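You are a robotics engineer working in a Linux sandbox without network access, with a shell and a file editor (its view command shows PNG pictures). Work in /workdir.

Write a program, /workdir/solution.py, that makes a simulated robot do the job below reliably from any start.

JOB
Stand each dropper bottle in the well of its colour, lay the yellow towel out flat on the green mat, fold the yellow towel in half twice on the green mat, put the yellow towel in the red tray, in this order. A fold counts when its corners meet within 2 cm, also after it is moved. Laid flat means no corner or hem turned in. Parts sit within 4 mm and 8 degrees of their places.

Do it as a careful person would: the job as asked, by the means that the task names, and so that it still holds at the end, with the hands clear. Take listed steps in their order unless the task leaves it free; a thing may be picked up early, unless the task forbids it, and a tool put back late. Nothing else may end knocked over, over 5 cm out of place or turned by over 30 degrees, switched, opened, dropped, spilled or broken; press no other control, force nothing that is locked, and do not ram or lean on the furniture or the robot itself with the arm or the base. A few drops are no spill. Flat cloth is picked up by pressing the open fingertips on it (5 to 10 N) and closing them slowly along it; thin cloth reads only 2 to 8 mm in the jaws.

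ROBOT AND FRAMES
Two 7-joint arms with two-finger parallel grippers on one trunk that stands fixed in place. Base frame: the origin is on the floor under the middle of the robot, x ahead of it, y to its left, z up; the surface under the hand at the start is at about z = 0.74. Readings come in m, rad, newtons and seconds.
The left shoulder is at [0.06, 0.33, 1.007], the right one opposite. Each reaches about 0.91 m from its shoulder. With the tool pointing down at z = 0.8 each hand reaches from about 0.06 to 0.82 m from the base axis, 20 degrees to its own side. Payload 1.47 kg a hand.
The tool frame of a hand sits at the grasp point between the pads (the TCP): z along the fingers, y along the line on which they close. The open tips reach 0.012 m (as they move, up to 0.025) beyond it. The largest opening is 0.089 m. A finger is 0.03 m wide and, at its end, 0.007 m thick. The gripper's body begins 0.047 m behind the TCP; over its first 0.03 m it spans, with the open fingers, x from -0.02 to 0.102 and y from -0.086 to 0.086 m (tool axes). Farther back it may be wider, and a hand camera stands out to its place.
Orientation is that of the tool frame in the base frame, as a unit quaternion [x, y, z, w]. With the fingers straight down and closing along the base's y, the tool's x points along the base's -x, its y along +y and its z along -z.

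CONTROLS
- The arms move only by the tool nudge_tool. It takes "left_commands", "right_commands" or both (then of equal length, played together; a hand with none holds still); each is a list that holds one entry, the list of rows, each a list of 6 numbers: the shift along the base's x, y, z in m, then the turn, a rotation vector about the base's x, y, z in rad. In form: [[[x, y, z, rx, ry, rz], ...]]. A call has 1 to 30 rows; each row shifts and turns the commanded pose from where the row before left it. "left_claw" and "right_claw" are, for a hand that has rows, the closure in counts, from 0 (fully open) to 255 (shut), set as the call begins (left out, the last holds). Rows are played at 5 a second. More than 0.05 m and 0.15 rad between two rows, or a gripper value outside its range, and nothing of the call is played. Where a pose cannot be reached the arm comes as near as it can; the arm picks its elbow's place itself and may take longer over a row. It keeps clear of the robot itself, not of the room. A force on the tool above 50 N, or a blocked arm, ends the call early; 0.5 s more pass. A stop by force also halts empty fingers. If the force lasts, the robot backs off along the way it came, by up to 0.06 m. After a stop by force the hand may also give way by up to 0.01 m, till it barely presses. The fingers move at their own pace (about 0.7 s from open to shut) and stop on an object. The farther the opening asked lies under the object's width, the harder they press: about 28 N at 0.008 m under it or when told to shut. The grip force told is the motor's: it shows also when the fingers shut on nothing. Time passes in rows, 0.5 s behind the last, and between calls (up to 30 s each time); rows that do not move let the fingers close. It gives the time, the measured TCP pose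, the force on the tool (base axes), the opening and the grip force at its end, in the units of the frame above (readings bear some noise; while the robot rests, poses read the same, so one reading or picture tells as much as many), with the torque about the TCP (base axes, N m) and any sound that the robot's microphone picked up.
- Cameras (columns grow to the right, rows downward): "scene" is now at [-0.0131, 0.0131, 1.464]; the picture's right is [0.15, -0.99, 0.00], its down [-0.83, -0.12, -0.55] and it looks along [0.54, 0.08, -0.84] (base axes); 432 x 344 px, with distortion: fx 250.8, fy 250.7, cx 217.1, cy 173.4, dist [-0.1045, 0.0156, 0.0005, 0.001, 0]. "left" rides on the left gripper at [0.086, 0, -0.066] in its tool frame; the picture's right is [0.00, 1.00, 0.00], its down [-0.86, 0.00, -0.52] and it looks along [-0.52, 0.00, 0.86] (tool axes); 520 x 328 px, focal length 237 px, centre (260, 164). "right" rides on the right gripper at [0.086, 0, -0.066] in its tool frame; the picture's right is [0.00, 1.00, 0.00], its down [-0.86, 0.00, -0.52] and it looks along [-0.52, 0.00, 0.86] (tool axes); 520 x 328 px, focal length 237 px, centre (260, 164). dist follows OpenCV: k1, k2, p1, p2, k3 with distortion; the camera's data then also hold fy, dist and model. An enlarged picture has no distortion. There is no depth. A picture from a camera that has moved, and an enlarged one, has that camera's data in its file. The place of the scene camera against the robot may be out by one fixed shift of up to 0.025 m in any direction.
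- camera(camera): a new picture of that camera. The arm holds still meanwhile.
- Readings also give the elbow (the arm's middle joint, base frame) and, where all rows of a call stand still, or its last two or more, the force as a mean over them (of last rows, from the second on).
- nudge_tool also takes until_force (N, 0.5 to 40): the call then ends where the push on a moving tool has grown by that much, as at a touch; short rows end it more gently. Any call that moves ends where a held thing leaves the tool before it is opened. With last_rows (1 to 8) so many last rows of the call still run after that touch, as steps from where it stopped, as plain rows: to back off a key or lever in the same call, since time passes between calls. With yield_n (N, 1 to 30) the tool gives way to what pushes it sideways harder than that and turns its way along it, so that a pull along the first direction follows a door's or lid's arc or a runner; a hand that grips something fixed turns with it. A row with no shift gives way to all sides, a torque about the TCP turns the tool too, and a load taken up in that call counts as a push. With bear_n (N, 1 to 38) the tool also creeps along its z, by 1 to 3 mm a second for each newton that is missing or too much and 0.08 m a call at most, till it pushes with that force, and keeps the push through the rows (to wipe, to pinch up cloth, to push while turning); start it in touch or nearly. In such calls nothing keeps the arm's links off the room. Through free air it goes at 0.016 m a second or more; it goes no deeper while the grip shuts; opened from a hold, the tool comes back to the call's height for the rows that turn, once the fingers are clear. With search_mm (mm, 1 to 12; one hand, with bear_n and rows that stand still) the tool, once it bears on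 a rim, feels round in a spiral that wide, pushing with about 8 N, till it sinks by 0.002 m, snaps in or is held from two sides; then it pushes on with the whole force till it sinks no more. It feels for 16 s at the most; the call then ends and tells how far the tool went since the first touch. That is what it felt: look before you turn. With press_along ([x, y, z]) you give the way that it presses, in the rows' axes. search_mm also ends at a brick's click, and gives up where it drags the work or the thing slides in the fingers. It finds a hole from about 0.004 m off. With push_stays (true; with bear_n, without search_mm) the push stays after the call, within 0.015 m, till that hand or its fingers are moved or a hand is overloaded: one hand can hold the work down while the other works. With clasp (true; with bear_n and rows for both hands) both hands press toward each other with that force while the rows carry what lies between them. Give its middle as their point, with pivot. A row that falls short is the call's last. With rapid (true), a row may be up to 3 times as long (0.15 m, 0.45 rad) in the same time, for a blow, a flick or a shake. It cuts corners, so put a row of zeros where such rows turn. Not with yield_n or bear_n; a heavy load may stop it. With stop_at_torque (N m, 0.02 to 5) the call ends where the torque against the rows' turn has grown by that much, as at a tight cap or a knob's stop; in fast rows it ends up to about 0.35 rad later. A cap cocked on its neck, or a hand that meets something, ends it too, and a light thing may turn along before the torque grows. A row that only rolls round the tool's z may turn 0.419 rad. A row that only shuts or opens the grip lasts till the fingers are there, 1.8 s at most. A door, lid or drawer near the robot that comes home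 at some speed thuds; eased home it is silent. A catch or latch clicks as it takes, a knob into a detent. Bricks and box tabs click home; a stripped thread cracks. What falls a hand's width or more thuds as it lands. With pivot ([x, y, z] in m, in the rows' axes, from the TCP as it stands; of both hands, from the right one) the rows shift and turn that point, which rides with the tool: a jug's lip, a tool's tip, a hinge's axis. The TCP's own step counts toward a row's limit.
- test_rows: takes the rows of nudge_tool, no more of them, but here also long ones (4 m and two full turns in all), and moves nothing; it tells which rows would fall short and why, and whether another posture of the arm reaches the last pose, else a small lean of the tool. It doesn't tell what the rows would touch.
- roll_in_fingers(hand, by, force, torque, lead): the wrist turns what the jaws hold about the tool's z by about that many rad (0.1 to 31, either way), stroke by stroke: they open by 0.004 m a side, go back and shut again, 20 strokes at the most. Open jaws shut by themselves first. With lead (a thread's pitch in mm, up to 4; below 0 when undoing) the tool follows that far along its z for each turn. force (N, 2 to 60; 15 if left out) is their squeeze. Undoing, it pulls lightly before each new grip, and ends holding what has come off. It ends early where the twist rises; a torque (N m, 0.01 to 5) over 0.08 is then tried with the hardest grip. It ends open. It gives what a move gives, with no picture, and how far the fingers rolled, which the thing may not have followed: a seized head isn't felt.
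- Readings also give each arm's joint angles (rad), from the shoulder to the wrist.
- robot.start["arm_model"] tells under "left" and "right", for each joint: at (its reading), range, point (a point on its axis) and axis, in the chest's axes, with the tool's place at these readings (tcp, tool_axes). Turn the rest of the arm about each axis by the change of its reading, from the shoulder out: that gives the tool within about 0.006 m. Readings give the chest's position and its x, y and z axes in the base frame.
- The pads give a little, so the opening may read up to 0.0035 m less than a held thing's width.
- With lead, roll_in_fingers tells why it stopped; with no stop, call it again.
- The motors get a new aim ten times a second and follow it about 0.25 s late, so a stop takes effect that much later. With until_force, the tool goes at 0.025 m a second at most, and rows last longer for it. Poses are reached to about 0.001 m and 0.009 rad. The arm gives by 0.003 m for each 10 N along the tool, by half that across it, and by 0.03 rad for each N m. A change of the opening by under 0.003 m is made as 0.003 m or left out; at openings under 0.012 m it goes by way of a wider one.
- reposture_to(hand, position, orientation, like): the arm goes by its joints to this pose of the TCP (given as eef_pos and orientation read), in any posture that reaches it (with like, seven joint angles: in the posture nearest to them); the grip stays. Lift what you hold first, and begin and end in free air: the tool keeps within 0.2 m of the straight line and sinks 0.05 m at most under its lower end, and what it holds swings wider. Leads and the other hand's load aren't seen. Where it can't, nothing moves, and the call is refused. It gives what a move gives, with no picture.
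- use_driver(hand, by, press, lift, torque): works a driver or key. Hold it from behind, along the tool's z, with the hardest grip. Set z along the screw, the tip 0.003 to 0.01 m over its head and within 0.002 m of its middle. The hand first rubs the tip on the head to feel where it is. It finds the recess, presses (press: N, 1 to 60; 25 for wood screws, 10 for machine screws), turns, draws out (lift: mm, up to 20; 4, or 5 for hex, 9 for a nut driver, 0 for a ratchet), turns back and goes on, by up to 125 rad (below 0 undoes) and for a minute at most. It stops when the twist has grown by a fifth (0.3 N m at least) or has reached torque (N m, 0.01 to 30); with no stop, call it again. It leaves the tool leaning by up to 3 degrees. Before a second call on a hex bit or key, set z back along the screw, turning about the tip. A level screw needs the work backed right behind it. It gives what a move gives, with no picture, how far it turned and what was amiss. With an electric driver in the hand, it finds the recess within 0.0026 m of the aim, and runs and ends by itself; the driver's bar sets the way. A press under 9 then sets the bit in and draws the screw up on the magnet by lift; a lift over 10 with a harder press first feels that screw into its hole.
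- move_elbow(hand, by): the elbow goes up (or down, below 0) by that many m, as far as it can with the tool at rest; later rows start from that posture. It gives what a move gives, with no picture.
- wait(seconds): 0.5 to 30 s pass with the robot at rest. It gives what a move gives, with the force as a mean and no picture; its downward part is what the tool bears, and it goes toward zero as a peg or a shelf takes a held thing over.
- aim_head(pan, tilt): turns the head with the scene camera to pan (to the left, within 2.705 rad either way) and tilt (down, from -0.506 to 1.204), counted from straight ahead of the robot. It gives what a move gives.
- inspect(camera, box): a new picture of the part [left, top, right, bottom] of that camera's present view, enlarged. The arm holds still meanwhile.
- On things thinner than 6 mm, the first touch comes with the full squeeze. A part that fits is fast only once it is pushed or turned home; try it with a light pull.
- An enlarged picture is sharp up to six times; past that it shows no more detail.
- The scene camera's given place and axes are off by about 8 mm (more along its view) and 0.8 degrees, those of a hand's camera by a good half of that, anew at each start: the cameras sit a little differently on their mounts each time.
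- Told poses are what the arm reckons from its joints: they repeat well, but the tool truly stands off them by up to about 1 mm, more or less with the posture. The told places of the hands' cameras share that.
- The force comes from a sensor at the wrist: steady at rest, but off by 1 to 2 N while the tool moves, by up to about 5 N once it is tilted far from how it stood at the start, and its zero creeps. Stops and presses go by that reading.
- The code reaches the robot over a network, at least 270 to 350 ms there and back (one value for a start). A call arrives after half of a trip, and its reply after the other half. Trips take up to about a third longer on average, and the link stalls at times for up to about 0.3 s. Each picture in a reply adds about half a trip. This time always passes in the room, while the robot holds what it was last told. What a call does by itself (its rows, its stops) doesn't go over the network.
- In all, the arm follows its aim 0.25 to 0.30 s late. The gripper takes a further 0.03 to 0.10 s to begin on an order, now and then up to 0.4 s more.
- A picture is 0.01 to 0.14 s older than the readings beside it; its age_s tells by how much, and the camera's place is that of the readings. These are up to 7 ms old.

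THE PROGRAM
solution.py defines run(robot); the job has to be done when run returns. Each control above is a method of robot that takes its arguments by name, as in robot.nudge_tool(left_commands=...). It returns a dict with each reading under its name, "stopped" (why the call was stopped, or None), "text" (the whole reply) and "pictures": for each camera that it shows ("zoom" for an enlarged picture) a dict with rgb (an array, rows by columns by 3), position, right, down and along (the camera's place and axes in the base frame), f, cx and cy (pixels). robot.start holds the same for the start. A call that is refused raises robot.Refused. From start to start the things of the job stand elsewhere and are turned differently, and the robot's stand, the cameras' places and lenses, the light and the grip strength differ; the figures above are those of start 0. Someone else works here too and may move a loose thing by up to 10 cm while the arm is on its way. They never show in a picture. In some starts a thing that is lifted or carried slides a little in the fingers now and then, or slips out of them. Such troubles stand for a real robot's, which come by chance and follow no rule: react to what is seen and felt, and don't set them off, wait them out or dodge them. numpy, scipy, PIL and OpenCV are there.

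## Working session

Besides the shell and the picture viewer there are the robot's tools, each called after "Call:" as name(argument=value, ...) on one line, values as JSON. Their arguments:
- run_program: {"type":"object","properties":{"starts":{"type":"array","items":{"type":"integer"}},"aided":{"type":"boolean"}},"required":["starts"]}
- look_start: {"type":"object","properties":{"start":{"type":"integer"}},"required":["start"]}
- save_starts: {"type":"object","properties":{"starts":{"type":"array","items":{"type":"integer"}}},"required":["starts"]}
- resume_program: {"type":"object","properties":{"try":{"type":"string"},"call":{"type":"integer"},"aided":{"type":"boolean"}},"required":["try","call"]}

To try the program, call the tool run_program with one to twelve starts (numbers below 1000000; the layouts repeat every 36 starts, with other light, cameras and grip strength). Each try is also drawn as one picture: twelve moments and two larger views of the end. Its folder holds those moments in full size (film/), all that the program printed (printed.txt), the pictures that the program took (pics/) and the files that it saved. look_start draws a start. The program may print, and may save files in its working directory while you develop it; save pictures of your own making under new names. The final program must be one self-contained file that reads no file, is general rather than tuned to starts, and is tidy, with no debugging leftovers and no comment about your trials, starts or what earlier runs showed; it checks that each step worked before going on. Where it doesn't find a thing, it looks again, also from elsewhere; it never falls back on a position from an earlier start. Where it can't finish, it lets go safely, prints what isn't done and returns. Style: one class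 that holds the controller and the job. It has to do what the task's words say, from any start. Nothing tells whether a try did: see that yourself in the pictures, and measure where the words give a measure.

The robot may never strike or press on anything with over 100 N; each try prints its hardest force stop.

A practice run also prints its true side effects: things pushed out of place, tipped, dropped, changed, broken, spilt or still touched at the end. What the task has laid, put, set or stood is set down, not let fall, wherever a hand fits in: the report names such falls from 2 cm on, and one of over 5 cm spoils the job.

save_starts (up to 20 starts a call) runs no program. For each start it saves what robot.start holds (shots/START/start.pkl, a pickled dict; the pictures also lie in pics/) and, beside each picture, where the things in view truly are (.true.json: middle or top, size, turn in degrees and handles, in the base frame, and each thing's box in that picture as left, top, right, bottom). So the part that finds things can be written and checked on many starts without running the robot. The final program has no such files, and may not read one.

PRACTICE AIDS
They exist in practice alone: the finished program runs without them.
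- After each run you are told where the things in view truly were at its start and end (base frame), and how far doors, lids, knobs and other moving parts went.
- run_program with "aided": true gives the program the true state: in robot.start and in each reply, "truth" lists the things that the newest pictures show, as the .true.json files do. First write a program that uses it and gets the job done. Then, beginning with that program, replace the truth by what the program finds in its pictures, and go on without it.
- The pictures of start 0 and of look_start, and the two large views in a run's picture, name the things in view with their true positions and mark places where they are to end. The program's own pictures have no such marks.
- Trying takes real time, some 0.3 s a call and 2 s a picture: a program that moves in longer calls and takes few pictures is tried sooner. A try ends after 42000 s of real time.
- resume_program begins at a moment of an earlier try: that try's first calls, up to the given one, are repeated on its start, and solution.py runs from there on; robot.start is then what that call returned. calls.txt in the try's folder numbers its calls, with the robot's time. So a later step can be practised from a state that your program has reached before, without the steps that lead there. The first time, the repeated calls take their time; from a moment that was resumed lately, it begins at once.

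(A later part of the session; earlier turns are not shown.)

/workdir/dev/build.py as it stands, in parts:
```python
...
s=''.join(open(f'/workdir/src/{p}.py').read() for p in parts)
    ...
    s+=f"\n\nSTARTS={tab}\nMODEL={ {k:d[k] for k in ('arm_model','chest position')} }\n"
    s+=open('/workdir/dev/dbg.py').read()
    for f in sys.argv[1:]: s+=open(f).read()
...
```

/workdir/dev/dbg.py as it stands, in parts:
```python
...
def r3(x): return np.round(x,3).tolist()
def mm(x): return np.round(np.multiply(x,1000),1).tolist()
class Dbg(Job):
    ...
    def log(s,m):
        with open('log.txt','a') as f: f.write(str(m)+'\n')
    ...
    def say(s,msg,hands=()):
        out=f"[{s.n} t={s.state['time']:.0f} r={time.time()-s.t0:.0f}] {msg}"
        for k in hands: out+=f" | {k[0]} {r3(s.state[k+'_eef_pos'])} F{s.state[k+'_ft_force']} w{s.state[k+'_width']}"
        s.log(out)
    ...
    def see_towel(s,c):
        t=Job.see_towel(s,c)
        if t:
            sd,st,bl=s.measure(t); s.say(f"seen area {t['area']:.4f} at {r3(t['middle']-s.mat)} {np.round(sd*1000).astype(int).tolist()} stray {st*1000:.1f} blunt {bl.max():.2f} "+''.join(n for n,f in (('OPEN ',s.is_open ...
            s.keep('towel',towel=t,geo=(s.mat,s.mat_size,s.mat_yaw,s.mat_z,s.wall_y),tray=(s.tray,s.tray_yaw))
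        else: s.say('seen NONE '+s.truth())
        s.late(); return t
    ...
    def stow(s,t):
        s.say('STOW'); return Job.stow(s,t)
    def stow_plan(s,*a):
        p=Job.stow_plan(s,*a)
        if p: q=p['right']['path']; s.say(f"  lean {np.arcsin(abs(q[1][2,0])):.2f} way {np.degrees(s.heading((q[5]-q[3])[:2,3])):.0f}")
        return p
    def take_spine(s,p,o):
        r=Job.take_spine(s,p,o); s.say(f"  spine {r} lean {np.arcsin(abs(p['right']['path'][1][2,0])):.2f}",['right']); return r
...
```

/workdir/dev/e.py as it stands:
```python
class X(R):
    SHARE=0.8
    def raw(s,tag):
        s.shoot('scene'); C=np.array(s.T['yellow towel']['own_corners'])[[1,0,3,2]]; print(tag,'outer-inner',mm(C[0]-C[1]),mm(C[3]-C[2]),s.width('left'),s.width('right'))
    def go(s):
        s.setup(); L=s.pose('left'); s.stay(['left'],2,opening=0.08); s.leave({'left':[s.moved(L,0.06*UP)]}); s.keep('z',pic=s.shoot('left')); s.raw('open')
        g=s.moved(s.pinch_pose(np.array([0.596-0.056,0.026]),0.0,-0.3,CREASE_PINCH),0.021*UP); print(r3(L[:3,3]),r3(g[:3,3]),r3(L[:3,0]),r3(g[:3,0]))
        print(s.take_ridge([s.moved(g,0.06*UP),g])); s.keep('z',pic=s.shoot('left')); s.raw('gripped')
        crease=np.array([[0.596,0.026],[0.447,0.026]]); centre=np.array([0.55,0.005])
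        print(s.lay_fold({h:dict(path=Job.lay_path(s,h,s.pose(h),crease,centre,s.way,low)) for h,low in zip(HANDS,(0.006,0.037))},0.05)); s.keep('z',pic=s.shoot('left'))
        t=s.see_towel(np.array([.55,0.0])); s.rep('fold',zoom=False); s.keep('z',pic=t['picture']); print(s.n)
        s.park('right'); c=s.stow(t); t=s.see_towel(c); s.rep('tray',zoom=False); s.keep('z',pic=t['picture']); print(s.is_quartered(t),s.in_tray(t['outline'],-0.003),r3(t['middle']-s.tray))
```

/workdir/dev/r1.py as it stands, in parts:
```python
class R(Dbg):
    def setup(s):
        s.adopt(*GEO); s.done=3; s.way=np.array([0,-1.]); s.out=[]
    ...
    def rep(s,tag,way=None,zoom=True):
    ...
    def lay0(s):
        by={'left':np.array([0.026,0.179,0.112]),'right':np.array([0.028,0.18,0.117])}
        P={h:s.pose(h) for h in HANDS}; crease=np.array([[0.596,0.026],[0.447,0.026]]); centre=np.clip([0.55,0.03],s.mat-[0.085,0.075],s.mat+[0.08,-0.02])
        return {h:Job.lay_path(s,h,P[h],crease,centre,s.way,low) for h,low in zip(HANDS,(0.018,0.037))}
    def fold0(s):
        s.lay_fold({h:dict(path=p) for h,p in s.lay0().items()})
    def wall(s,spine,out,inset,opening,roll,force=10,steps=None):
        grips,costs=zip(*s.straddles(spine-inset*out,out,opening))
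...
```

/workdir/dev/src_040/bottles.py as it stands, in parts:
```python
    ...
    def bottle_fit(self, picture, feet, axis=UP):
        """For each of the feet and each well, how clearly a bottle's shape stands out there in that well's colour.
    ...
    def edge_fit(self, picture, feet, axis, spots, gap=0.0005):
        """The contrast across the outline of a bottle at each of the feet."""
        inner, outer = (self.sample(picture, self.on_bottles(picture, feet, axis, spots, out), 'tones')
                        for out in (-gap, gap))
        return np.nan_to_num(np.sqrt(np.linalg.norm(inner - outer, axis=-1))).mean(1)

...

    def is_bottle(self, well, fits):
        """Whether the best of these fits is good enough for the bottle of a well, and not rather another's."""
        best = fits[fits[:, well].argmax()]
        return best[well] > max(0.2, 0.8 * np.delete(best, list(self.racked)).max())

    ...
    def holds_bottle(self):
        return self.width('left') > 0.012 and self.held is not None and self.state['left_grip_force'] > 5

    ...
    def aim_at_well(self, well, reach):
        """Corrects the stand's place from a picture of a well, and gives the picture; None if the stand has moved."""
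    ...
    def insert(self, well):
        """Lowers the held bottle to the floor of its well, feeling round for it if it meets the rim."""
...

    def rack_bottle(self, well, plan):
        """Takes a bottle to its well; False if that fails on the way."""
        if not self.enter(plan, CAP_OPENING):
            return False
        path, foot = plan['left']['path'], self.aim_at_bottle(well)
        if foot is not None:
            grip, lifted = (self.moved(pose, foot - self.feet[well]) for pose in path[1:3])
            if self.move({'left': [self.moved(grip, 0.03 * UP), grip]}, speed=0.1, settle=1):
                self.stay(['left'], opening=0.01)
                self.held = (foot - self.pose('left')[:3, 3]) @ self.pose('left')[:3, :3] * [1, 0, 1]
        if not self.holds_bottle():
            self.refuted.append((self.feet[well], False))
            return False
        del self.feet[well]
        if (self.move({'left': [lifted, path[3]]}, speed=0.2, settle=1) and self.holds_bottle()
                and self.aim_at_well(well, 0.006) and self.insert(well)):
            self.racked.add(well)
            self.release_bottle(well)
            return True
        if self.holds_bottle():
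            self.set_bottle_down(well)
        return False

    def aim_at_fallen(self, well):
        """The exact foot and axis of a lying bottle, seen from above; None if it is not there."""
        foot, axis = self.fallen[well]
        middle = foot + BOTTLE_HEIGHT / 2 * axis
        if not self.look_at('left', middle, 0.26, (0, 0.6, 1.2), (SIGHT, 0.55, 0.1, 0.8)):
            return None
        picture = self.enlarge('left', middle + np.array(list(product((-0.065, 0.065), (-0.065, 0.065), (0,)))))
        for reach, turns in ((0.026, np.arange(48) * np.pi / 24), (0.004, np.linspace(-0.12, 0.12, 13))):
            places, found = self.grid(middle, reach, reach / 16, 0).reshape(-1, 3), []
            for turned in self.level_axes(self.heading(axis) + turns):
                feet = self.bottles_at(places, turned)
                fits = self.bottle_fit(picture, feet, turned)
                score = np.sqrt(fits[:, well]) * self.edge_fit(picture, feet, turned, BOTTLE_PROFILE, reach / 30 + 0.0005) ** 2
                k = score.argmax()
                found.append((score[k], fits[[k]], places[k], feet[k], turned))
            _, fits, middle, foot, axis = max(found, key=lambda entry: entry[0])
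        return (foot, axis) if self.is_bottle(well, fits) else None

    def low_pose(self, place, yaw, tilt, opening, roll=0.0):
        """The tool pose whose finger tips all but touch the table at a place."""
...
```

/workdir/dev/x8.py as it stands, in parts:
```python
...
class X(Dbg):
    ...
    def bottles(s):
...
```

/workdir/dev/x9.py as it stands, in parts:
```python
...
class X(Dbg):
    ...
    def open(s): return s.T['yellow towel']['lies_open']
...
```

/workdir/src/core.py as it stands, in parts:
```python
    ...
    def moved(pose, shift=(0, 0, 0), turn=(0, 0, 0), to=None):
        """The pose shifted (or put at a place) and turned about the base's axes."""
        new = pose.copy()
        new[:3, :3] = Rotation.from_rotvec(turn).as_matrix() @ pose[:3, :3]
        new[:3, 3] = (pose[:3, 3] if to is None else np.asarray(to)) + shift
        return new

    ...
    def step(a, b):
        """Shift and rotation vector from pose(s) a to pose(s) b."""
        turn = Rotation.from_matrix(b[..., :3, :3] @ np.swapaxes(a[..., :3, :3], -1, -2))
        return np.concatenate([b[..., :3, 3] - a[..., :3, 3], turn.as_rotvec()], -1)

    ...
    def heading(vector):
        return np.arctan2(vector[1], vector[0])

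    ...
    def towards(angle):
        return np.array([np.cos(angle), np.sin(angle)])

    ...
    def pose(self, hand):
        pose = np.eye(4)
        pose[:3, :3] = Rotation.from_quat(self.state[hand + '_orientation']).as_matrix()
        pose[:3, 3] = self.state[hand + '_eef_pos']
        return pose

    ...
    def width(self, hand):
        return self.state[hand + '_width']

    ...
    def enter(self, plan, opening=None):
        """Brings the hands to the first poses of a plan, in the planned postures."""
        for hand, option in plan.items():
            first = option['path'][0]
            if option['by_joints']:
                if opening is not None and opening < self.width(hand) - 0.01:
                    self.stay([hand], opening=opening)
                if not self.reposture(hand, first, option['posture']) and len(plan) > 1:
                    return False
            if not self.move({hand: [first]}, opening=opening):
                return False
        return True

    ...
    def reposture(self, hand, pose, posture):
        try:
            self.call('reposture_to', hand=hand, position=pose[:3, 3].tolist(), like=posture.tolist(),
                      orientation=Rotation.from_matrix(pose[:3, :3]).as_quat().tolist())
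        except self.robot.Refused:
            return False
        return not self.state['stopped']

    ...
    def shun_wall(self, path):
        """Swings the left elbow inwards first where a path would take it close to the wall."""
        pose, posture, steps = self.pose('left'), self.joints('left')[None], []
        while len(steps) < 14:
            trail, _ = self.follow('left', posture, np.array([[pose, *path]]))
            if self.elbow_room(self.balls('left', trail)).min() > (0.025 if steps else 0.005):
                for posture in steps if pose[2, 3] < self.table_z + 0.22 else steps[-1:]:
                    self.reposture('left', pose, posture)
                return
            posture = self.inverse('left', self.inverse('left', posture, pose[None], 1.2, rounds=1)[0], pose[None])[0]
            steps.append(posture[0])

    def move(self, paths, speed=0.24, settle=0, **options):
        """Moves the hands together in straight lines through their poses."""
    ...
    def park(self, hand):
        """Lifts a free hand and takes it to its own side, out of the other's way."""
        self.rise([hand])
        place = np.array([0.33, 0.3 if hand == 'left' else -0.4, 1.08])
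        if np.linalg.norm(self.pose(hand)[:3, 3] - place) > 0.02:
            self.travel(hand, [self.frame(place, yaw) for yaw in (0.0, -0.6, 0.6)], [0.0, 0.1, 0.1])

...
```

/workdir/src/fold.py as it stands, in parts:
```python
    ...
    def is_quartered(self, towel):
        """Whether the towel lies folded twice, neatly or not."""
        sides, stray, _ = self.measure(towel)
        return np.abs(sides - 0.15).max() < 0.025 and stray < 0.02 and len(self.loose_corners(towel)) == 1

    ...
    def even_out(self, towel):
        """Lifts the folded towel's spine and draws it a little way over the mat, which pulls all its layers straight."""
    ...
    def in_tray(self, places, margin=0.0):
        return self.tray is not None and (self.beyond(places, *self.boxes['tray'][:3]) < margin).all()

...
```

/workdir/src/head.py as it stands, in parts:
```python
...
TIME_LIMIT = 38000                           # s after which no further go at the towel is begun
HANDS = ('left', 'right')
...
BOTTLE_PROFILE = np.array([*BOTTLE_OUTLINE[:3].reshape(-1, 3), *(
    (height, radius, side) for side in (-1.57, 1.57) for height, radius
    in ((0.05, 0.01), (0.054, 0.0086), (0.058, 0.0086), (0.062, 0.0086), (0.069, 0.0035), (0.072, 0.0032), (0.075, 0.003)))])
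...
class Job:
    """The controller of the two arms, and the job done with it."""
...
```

```bash
cd /workdir && cat > dev/ed.py <<'EOF'
def edit(p,*pairs):
    p='/workdir/'+p; s=open(p).read()
    for a,b in pairs:
        assert s.count(a)==1,(p,a,s.count(a)); s=s.replace(a,b)
    open(p,'w').write(s)
EOF
cd dev && python3 - <<'EOF'
from ed import edit
edit('src/core.py',("option['posture']) and len(plan) > 1:","option['posture']) and (len(plan) > 1 or self.state['stopped']):"),
("for posture in steps if pose[2, 3] < self.table_z + 0.22 else steps[-1:]:","for posture in steps if pose[2, 3] < self.table_z + 0.22 or self.holds_bottle() else steps[-1:]:"))
edit('src/bottles.py',("def is_bottle(self, well, fits):","def is_bottle(self, well, fits, least=0.2):"),("best[well] > max(0.2, ","best[well] > max(least, "),
("""                fits = self.bottle_fit(picture, feet, turned)
                score = np.sqrt(fits[:, well]) * self.edge_fit(picture, feet, turned, BOTTLE_PROFILE, reach / 30 + 0.0005) ** 2
                k = score.argmax()
                found.append((score[k], fits[[k]], places[k], feet[k], turned))
            _, fits, middle, foot, axis = max(found, key=lambda entry: entry[0])
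        return (foot, axis) if self.is_bottle(well, fits) else None
""","""                fits = self.bottle_fit(picture, feet, turned)
                edges = self.edge_fit(picture, feet, turned, BOTTLE_PROFILE, reach / 30 + 0.0005)
                score = np.sqrt(fits[:, well]) * edges ** 2
                k = score.argmax()
                found.append((score[k], fits[[k]], edges[k], places[k], feet[k], turned))
            _, fits, edge, middle, foot, axis = max(found, key=lambda entry: entry[0])
        return (foot, axis) if self.is_bottle(well, fits, 0.07 if edge > 0.39 else 0.2) else None
"""),
("""    def rack_bottle(self, well, plan):
""","""    def carry_bottle(self, lifted, over):
        \"\"\"Lifts the held bottle and takes it to a pose; half way along a long carry the elbow is seen to.\"\"\"
        path, half = [lifted, over], self.step(lifted, over) / 2
        if np.linalg.norm(half[:3]) > 0.15:
            if not self.move({'left': [path.pop(0), self.moved(lifted, half[:3], half[3:])]}, speed=0.2):
                return False
            self.shun_wall(path)
        return self.move({'left': path}, speed=0.2, settle=1) and self.holds_bottle()

    def rack_bottle(self, well, plan):
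"""),
("""        if (self.move({'left': [lifted, path[3]]}, speed=0.2, settle=1) and self.holds_bottle()
                and self.aim_at_well(well, 0.006) and self.insert(well)):
""","""        if self.carry_bottle(lifted, path[3]) and self.aim_at_well(well, 0.006) and self.insert(well):
"""))
edit('dev/dbg.py',("""    def stow_plan(s,*a):
        p=Job.stow_plan(s,*a)
        if p: q=p['right']['path']; s.say(f"  lean {np.arcsin(abs(q[1][2,0])):.2f} way {np.degrees(s.heading((q[5]-q[3])[:2,3])):.0f}")
        return p
""","""    def even_out(s,t):
        s.say('EVEN'); return Job.even_out(s,t)
    def release_spine(s):
        s.say(f"  release w {s.width('right')}"); Job.release_spine(s)
    def follow_tray(s):
        r=Job.follow_tray(s); s.say(f'  follow {mm(r)} w {s.width("right")}'); return r
    def red_patch(s,c,h):
        r=Job.red_patch(s,c,h)
        if h<0.3 and len(r): s.log(f'   red {len(r)} {mm(np.percentile((r[:,:2]-s.tray)@s.towards(s.tray_yaw+np.array([0,np.pi/2])),(0.2,99.8),axis=0))}')
        return r
"""))
edit('dev/r1.py',("s.way,low) for h,low in zip(HANDS,(0.018,0.037))}","s.way,0.165,low) for h,low in zip(HANDS,(0.018,0.037))}"),("centre=np.clip([0.55,0.03],s.mat-[0.085,0.075],s.mat+[0.08,-0.02])","centre=np.clip([0.55,0.065],s.mat-[0.085,0.025],s.mat+[0.08,0.015])"),("for h,p in s.lay0().items()})\n    def wall","for h,p in s.lay0().items()},0.03)\n    def wall"))
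open('e.py','w').write('''class X(R):
    def go(s):
        s.setup(); s.fold0(); t=s.see_towel(np.array([.55,0.03])); s.rep('fold',zoom=False); s.goes=1
        s.park('right'); t=s.see_towel(s.even_out(t)); s.rep(f'even {s.evened}',zoom=False); s.goes=0
        s.park('right'); ft=s.find_tray
        def wrong():
            r=ft(); s.find_tray=ft; s.tray=s.tray+[-0.04,0.05]; return r
        s.find_tray=wrong
        c=s.stow(t); t=s.see_towel(c); s.rep('tray',zoom=False); print(s.is_quartered(t),s.in_tray(t['outline'],-0.003),r3(t['middle']-s.tray))
''')
EOF
cd .. && sed -n '/def step/,/^$/p;/def moved/,/^$/p' src/core.py; python3 dev/build.py dev/g.py dev/r1.py dev/e.py
```

```text
    def moved(pose, shift=(0, 0, 0), turn=(0, 0, 0), to=None):
        """The pose shifted (or put at a place) and turned about the base's axes."""
        new = pose.copy()
        new[:3, :3] = Rotation.from_rotvec(turn).as_matrix() @ pose[:3, :3]
        new[:3, 3] = (pose[:3, 3] if to is None else np.asarray(to)) + shift
        return new

    def step(a, b):
        """Shift and rotation vector from pose(s) a to pose(s) b."""
        turn = Rotation.from_matrix(b[..., :3, :3] @ np.swapaxes(a[..., :3, :3], -1, -2))
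        return np.concatenate([b[..., :3, 3] - a[..., :3, 3], turn.as_rotvec()], -1)
```

Call:
resume_program(try="028_start1", call=179, aided=true)

```text
start 1: the program ran to its end; ended at 509 s after 61 calls; force stops 0; side effects: none; picture: runs/041_start1/film.png
truly, at the start (base frame, m): red dropper bottle middle [0.519, 0.328, 0.778], turned -107.0 degrees; orange dropper bottle middle [0.546, 0.418, 0.778], turned -169.0 degrees; yellow dropper bottle middle [0.623, 0.335, 0.778], turned -80.0 degrees; green dropper bottle middle [0.442, 0.255, 0.778], turned 98.0 degrees; teal dropper bottle middle [0.433, 0.43, 0.778], turned 172.0 degrees; blue dropper bottle middle [0.733, 0.437, 0.778], turned -58.0 degrees; purple dropper bottle middle [0.613, 0.261, 0.778], turned -118.0 degrees; pink dropper bottle middle [0.402, 0.333, 0.778], turned -119.0 degrees; brown dropper bottle middle [0.547, 0.265, 0.778], turned -115.0 degrees; black dropper bottle middle [0.455, 0.337, 0.778], turned -101.0 degrees; white dropper bottle middle [0.496, 0.246, 0.778], turned 82.0 degrees; yellow towel middle [0.51, -0.241, 0.759], its own corners [[0.429, -0.307, 0.741], [0.498, -0.282, 0.741], [0.526, -0.274, 0.786], [0.436, -0.213, 0.749]], 21% lying open; green mat top [0.61, 0.025, 0.742], turned -90.0 degrees; red tray top [0.794, -0.308, 0.744], turned -61.0 degrees
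truly, at the end (base frame, m): red dropper bottle middle [0.519, 0.328, 0.778], turned -107.0 degrees; orange dropper bottle middle [0.546, 0.418, 0.778], turned -169.0 degrees; yellow dropper bottle middle [0.623, 0.335, 0.778], turned -80.0 degrees; green dropper bottle middle [0.442, 0.255, 0.778], turned 98.0 degrees; teal dropper bottle middle [0.433, 0.43, 0.778], turned 172.0 degrees; blue dropper bottle middle [0.733, 0.437, 0.778], turned -58.0 degrees; purple dropper bottle middle [0.613, 0.261, 0.778], turned -118.0 degrees; pink dropper bottle middle [0.402, 0.333, 0.778], turned -119.0 degrees; brown dropper bottle middle [0.547, 0.265, 0.778], turned -115.0 degrees; black dropper bottle middle [0.455, 0.337, 0.778], turned -101.0 degrees; white dropper bottle middle [0.496, 0.246, 0.778], turned 82.0 degrees; yellow towel middle [0.788, -0.308, 0.748], its own corners [[0.81, -0.208, 0.75], [0.812, -0.213, 0.751], [0.812, -0.215, 0.745], [0.805, -0.21, 0.748]], 27% lying open; green mat top [0.61, 0.025, 0.742], turned -90.0 degrees; red tray top [0.794, -0.308, 0.744], turned -61.0 degrees; red tray middle [0.794, -0.308, 0.754], turned -61.0 degrees
fold t179 gap 13 short[6,1,-1,11] across[7,4,-4,0] z[6,5,3,1] top 0.758 at[619,102] w0.0883
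even True t458 gap 12 short[6,1,-1,10] across[4,2,-3,1] z[6,6,4,1] top 0.757 at[612,36] w0.0888
tray t851 gap 9 short[4,-1,1,6] across[4,2,-3,4] z[9,8,6,3] top 0.758 at[808,-209] w0.0888
True True [-0.009, -0.005]
```

```bash
cd /workdir; ls; wc -l src/*.py solution.py; cat dev/x12.py; cat dev/full.py; cat dev/build.py
```

```text
dev
m0.png
m1.png
pics
runs
shots
solution.py
src
src_before_edits
start0
v.png
   565 src/bottles.py
   370 src/core.py
   277 src/fold.py
   113 src/head.py
   123 src/survey.py
    57 src/tail.py
   414 src/towel.py
    89 src/vision.py
  2224 solution.py
  4232 total
ORDER=[0,1,3,4,5,6,7,11,17,24,30,19]
class X(Dbg):
    LIMIT=5700; SKEW=0.003
    def take_ridge(s,path):
        n=s.n; s.move({'left': path[:1]}, speed=0.12, opening=0.08); s.keep('z',pic=s.shoot('left')); s.raw('before')
        s.move({'left': path[1:]}, speed=0.12); W=[]
        for opening in (0.03, 0): s.stay(['left'], 3, opening=opening)
        W.append(s.width('left'))
        if not NESTED[0] < s.width('left') < NESTED[1]:
            s.raw('first')
            for opening in (0.03, 0): s.stay(['left'], 3, opening=opening)
            W.append(s.width('left'))
        s.keep('z',pic=s.shoot('left')); s.raw('gripped'); s.say(f'  ridge RIDGE {s.RIDGE} widths {W}',HANDS)
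        return s.holds_cloth(HANDS)
    def raw(s,tag):
        s.shoot('scene'); s.say(f"  raw {tag} {mm(np.array(s.T['yellow towel']['own_corners'])-[0,0,0.742])}")
    def corners_meet(s,t,count):
        return True if count==1 and s.done==3 else Job.corners_meet(s,t,count)
    def open_out(s,t):
        if time.time()-s.t0>s.LIMIT-(2600 if s.folded else 1000): raise Halt
        return Job.open_out(s,t)
    def fold_again(s,t):
        s.folded=True; return Dbg.fold_again(s,t)
    def late(s):
        if time.time()-s.t0>s.LIMIT+(500 if s.done>1 else 0): raise Halt
    def go(s):
        i=ORDER.index(s.k); s.RIDGE=(0.0,0.02,0.04)[i%3]; s.SHARE=(0.6,0.8)[i%2]; s.folded=False
        s.survey(); s.say(f'VARIANT {s.RIDGE} {s.SHARE}')
        s.stand=np.array([*(s.mat+[.12,.275]),.74]); s.stand_yaw=0.
        s.boxes['zone']=(s.mat+[-0.015,0.335],0.,np.array([0.205,0.14]),0.09)
        s.done=1; s.treat_towel(); s.say(f'DONE {s.done}')
class X(Dbg):
    LIMIT=12500
import sys,pickle,os
parts=[p for p in ('head','core','vision','survey','bottles','towel','fold','tail') if os.path.exists(f'/workdir/src/{p}.py')]
s=''.join(open(f'/workdir/src/{p}.py').read() for p in parts)
if len(sys.argv)>1:
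    tab={k:pickle.load(open(f'/workdir/shots/{k}/start.pkl','rb'))['left_eef_pos'][:2] for k in range(36)}
    d=pickle.load(open('/workdir/shots/3/start.pkl','rb'))
    s+=f"\n\nSTARTS={tab}\nMODEL={ {k:d[k] for k in ('arm_model','chest position')} }\n"
    s+=open('/workdir/dev/dbg.py').read()
    for f in sys.argv[1:]: s+=open(f).read()
open('/workdir/solution.py','w').write(s)
compile(s,'solution.py','exec')
```

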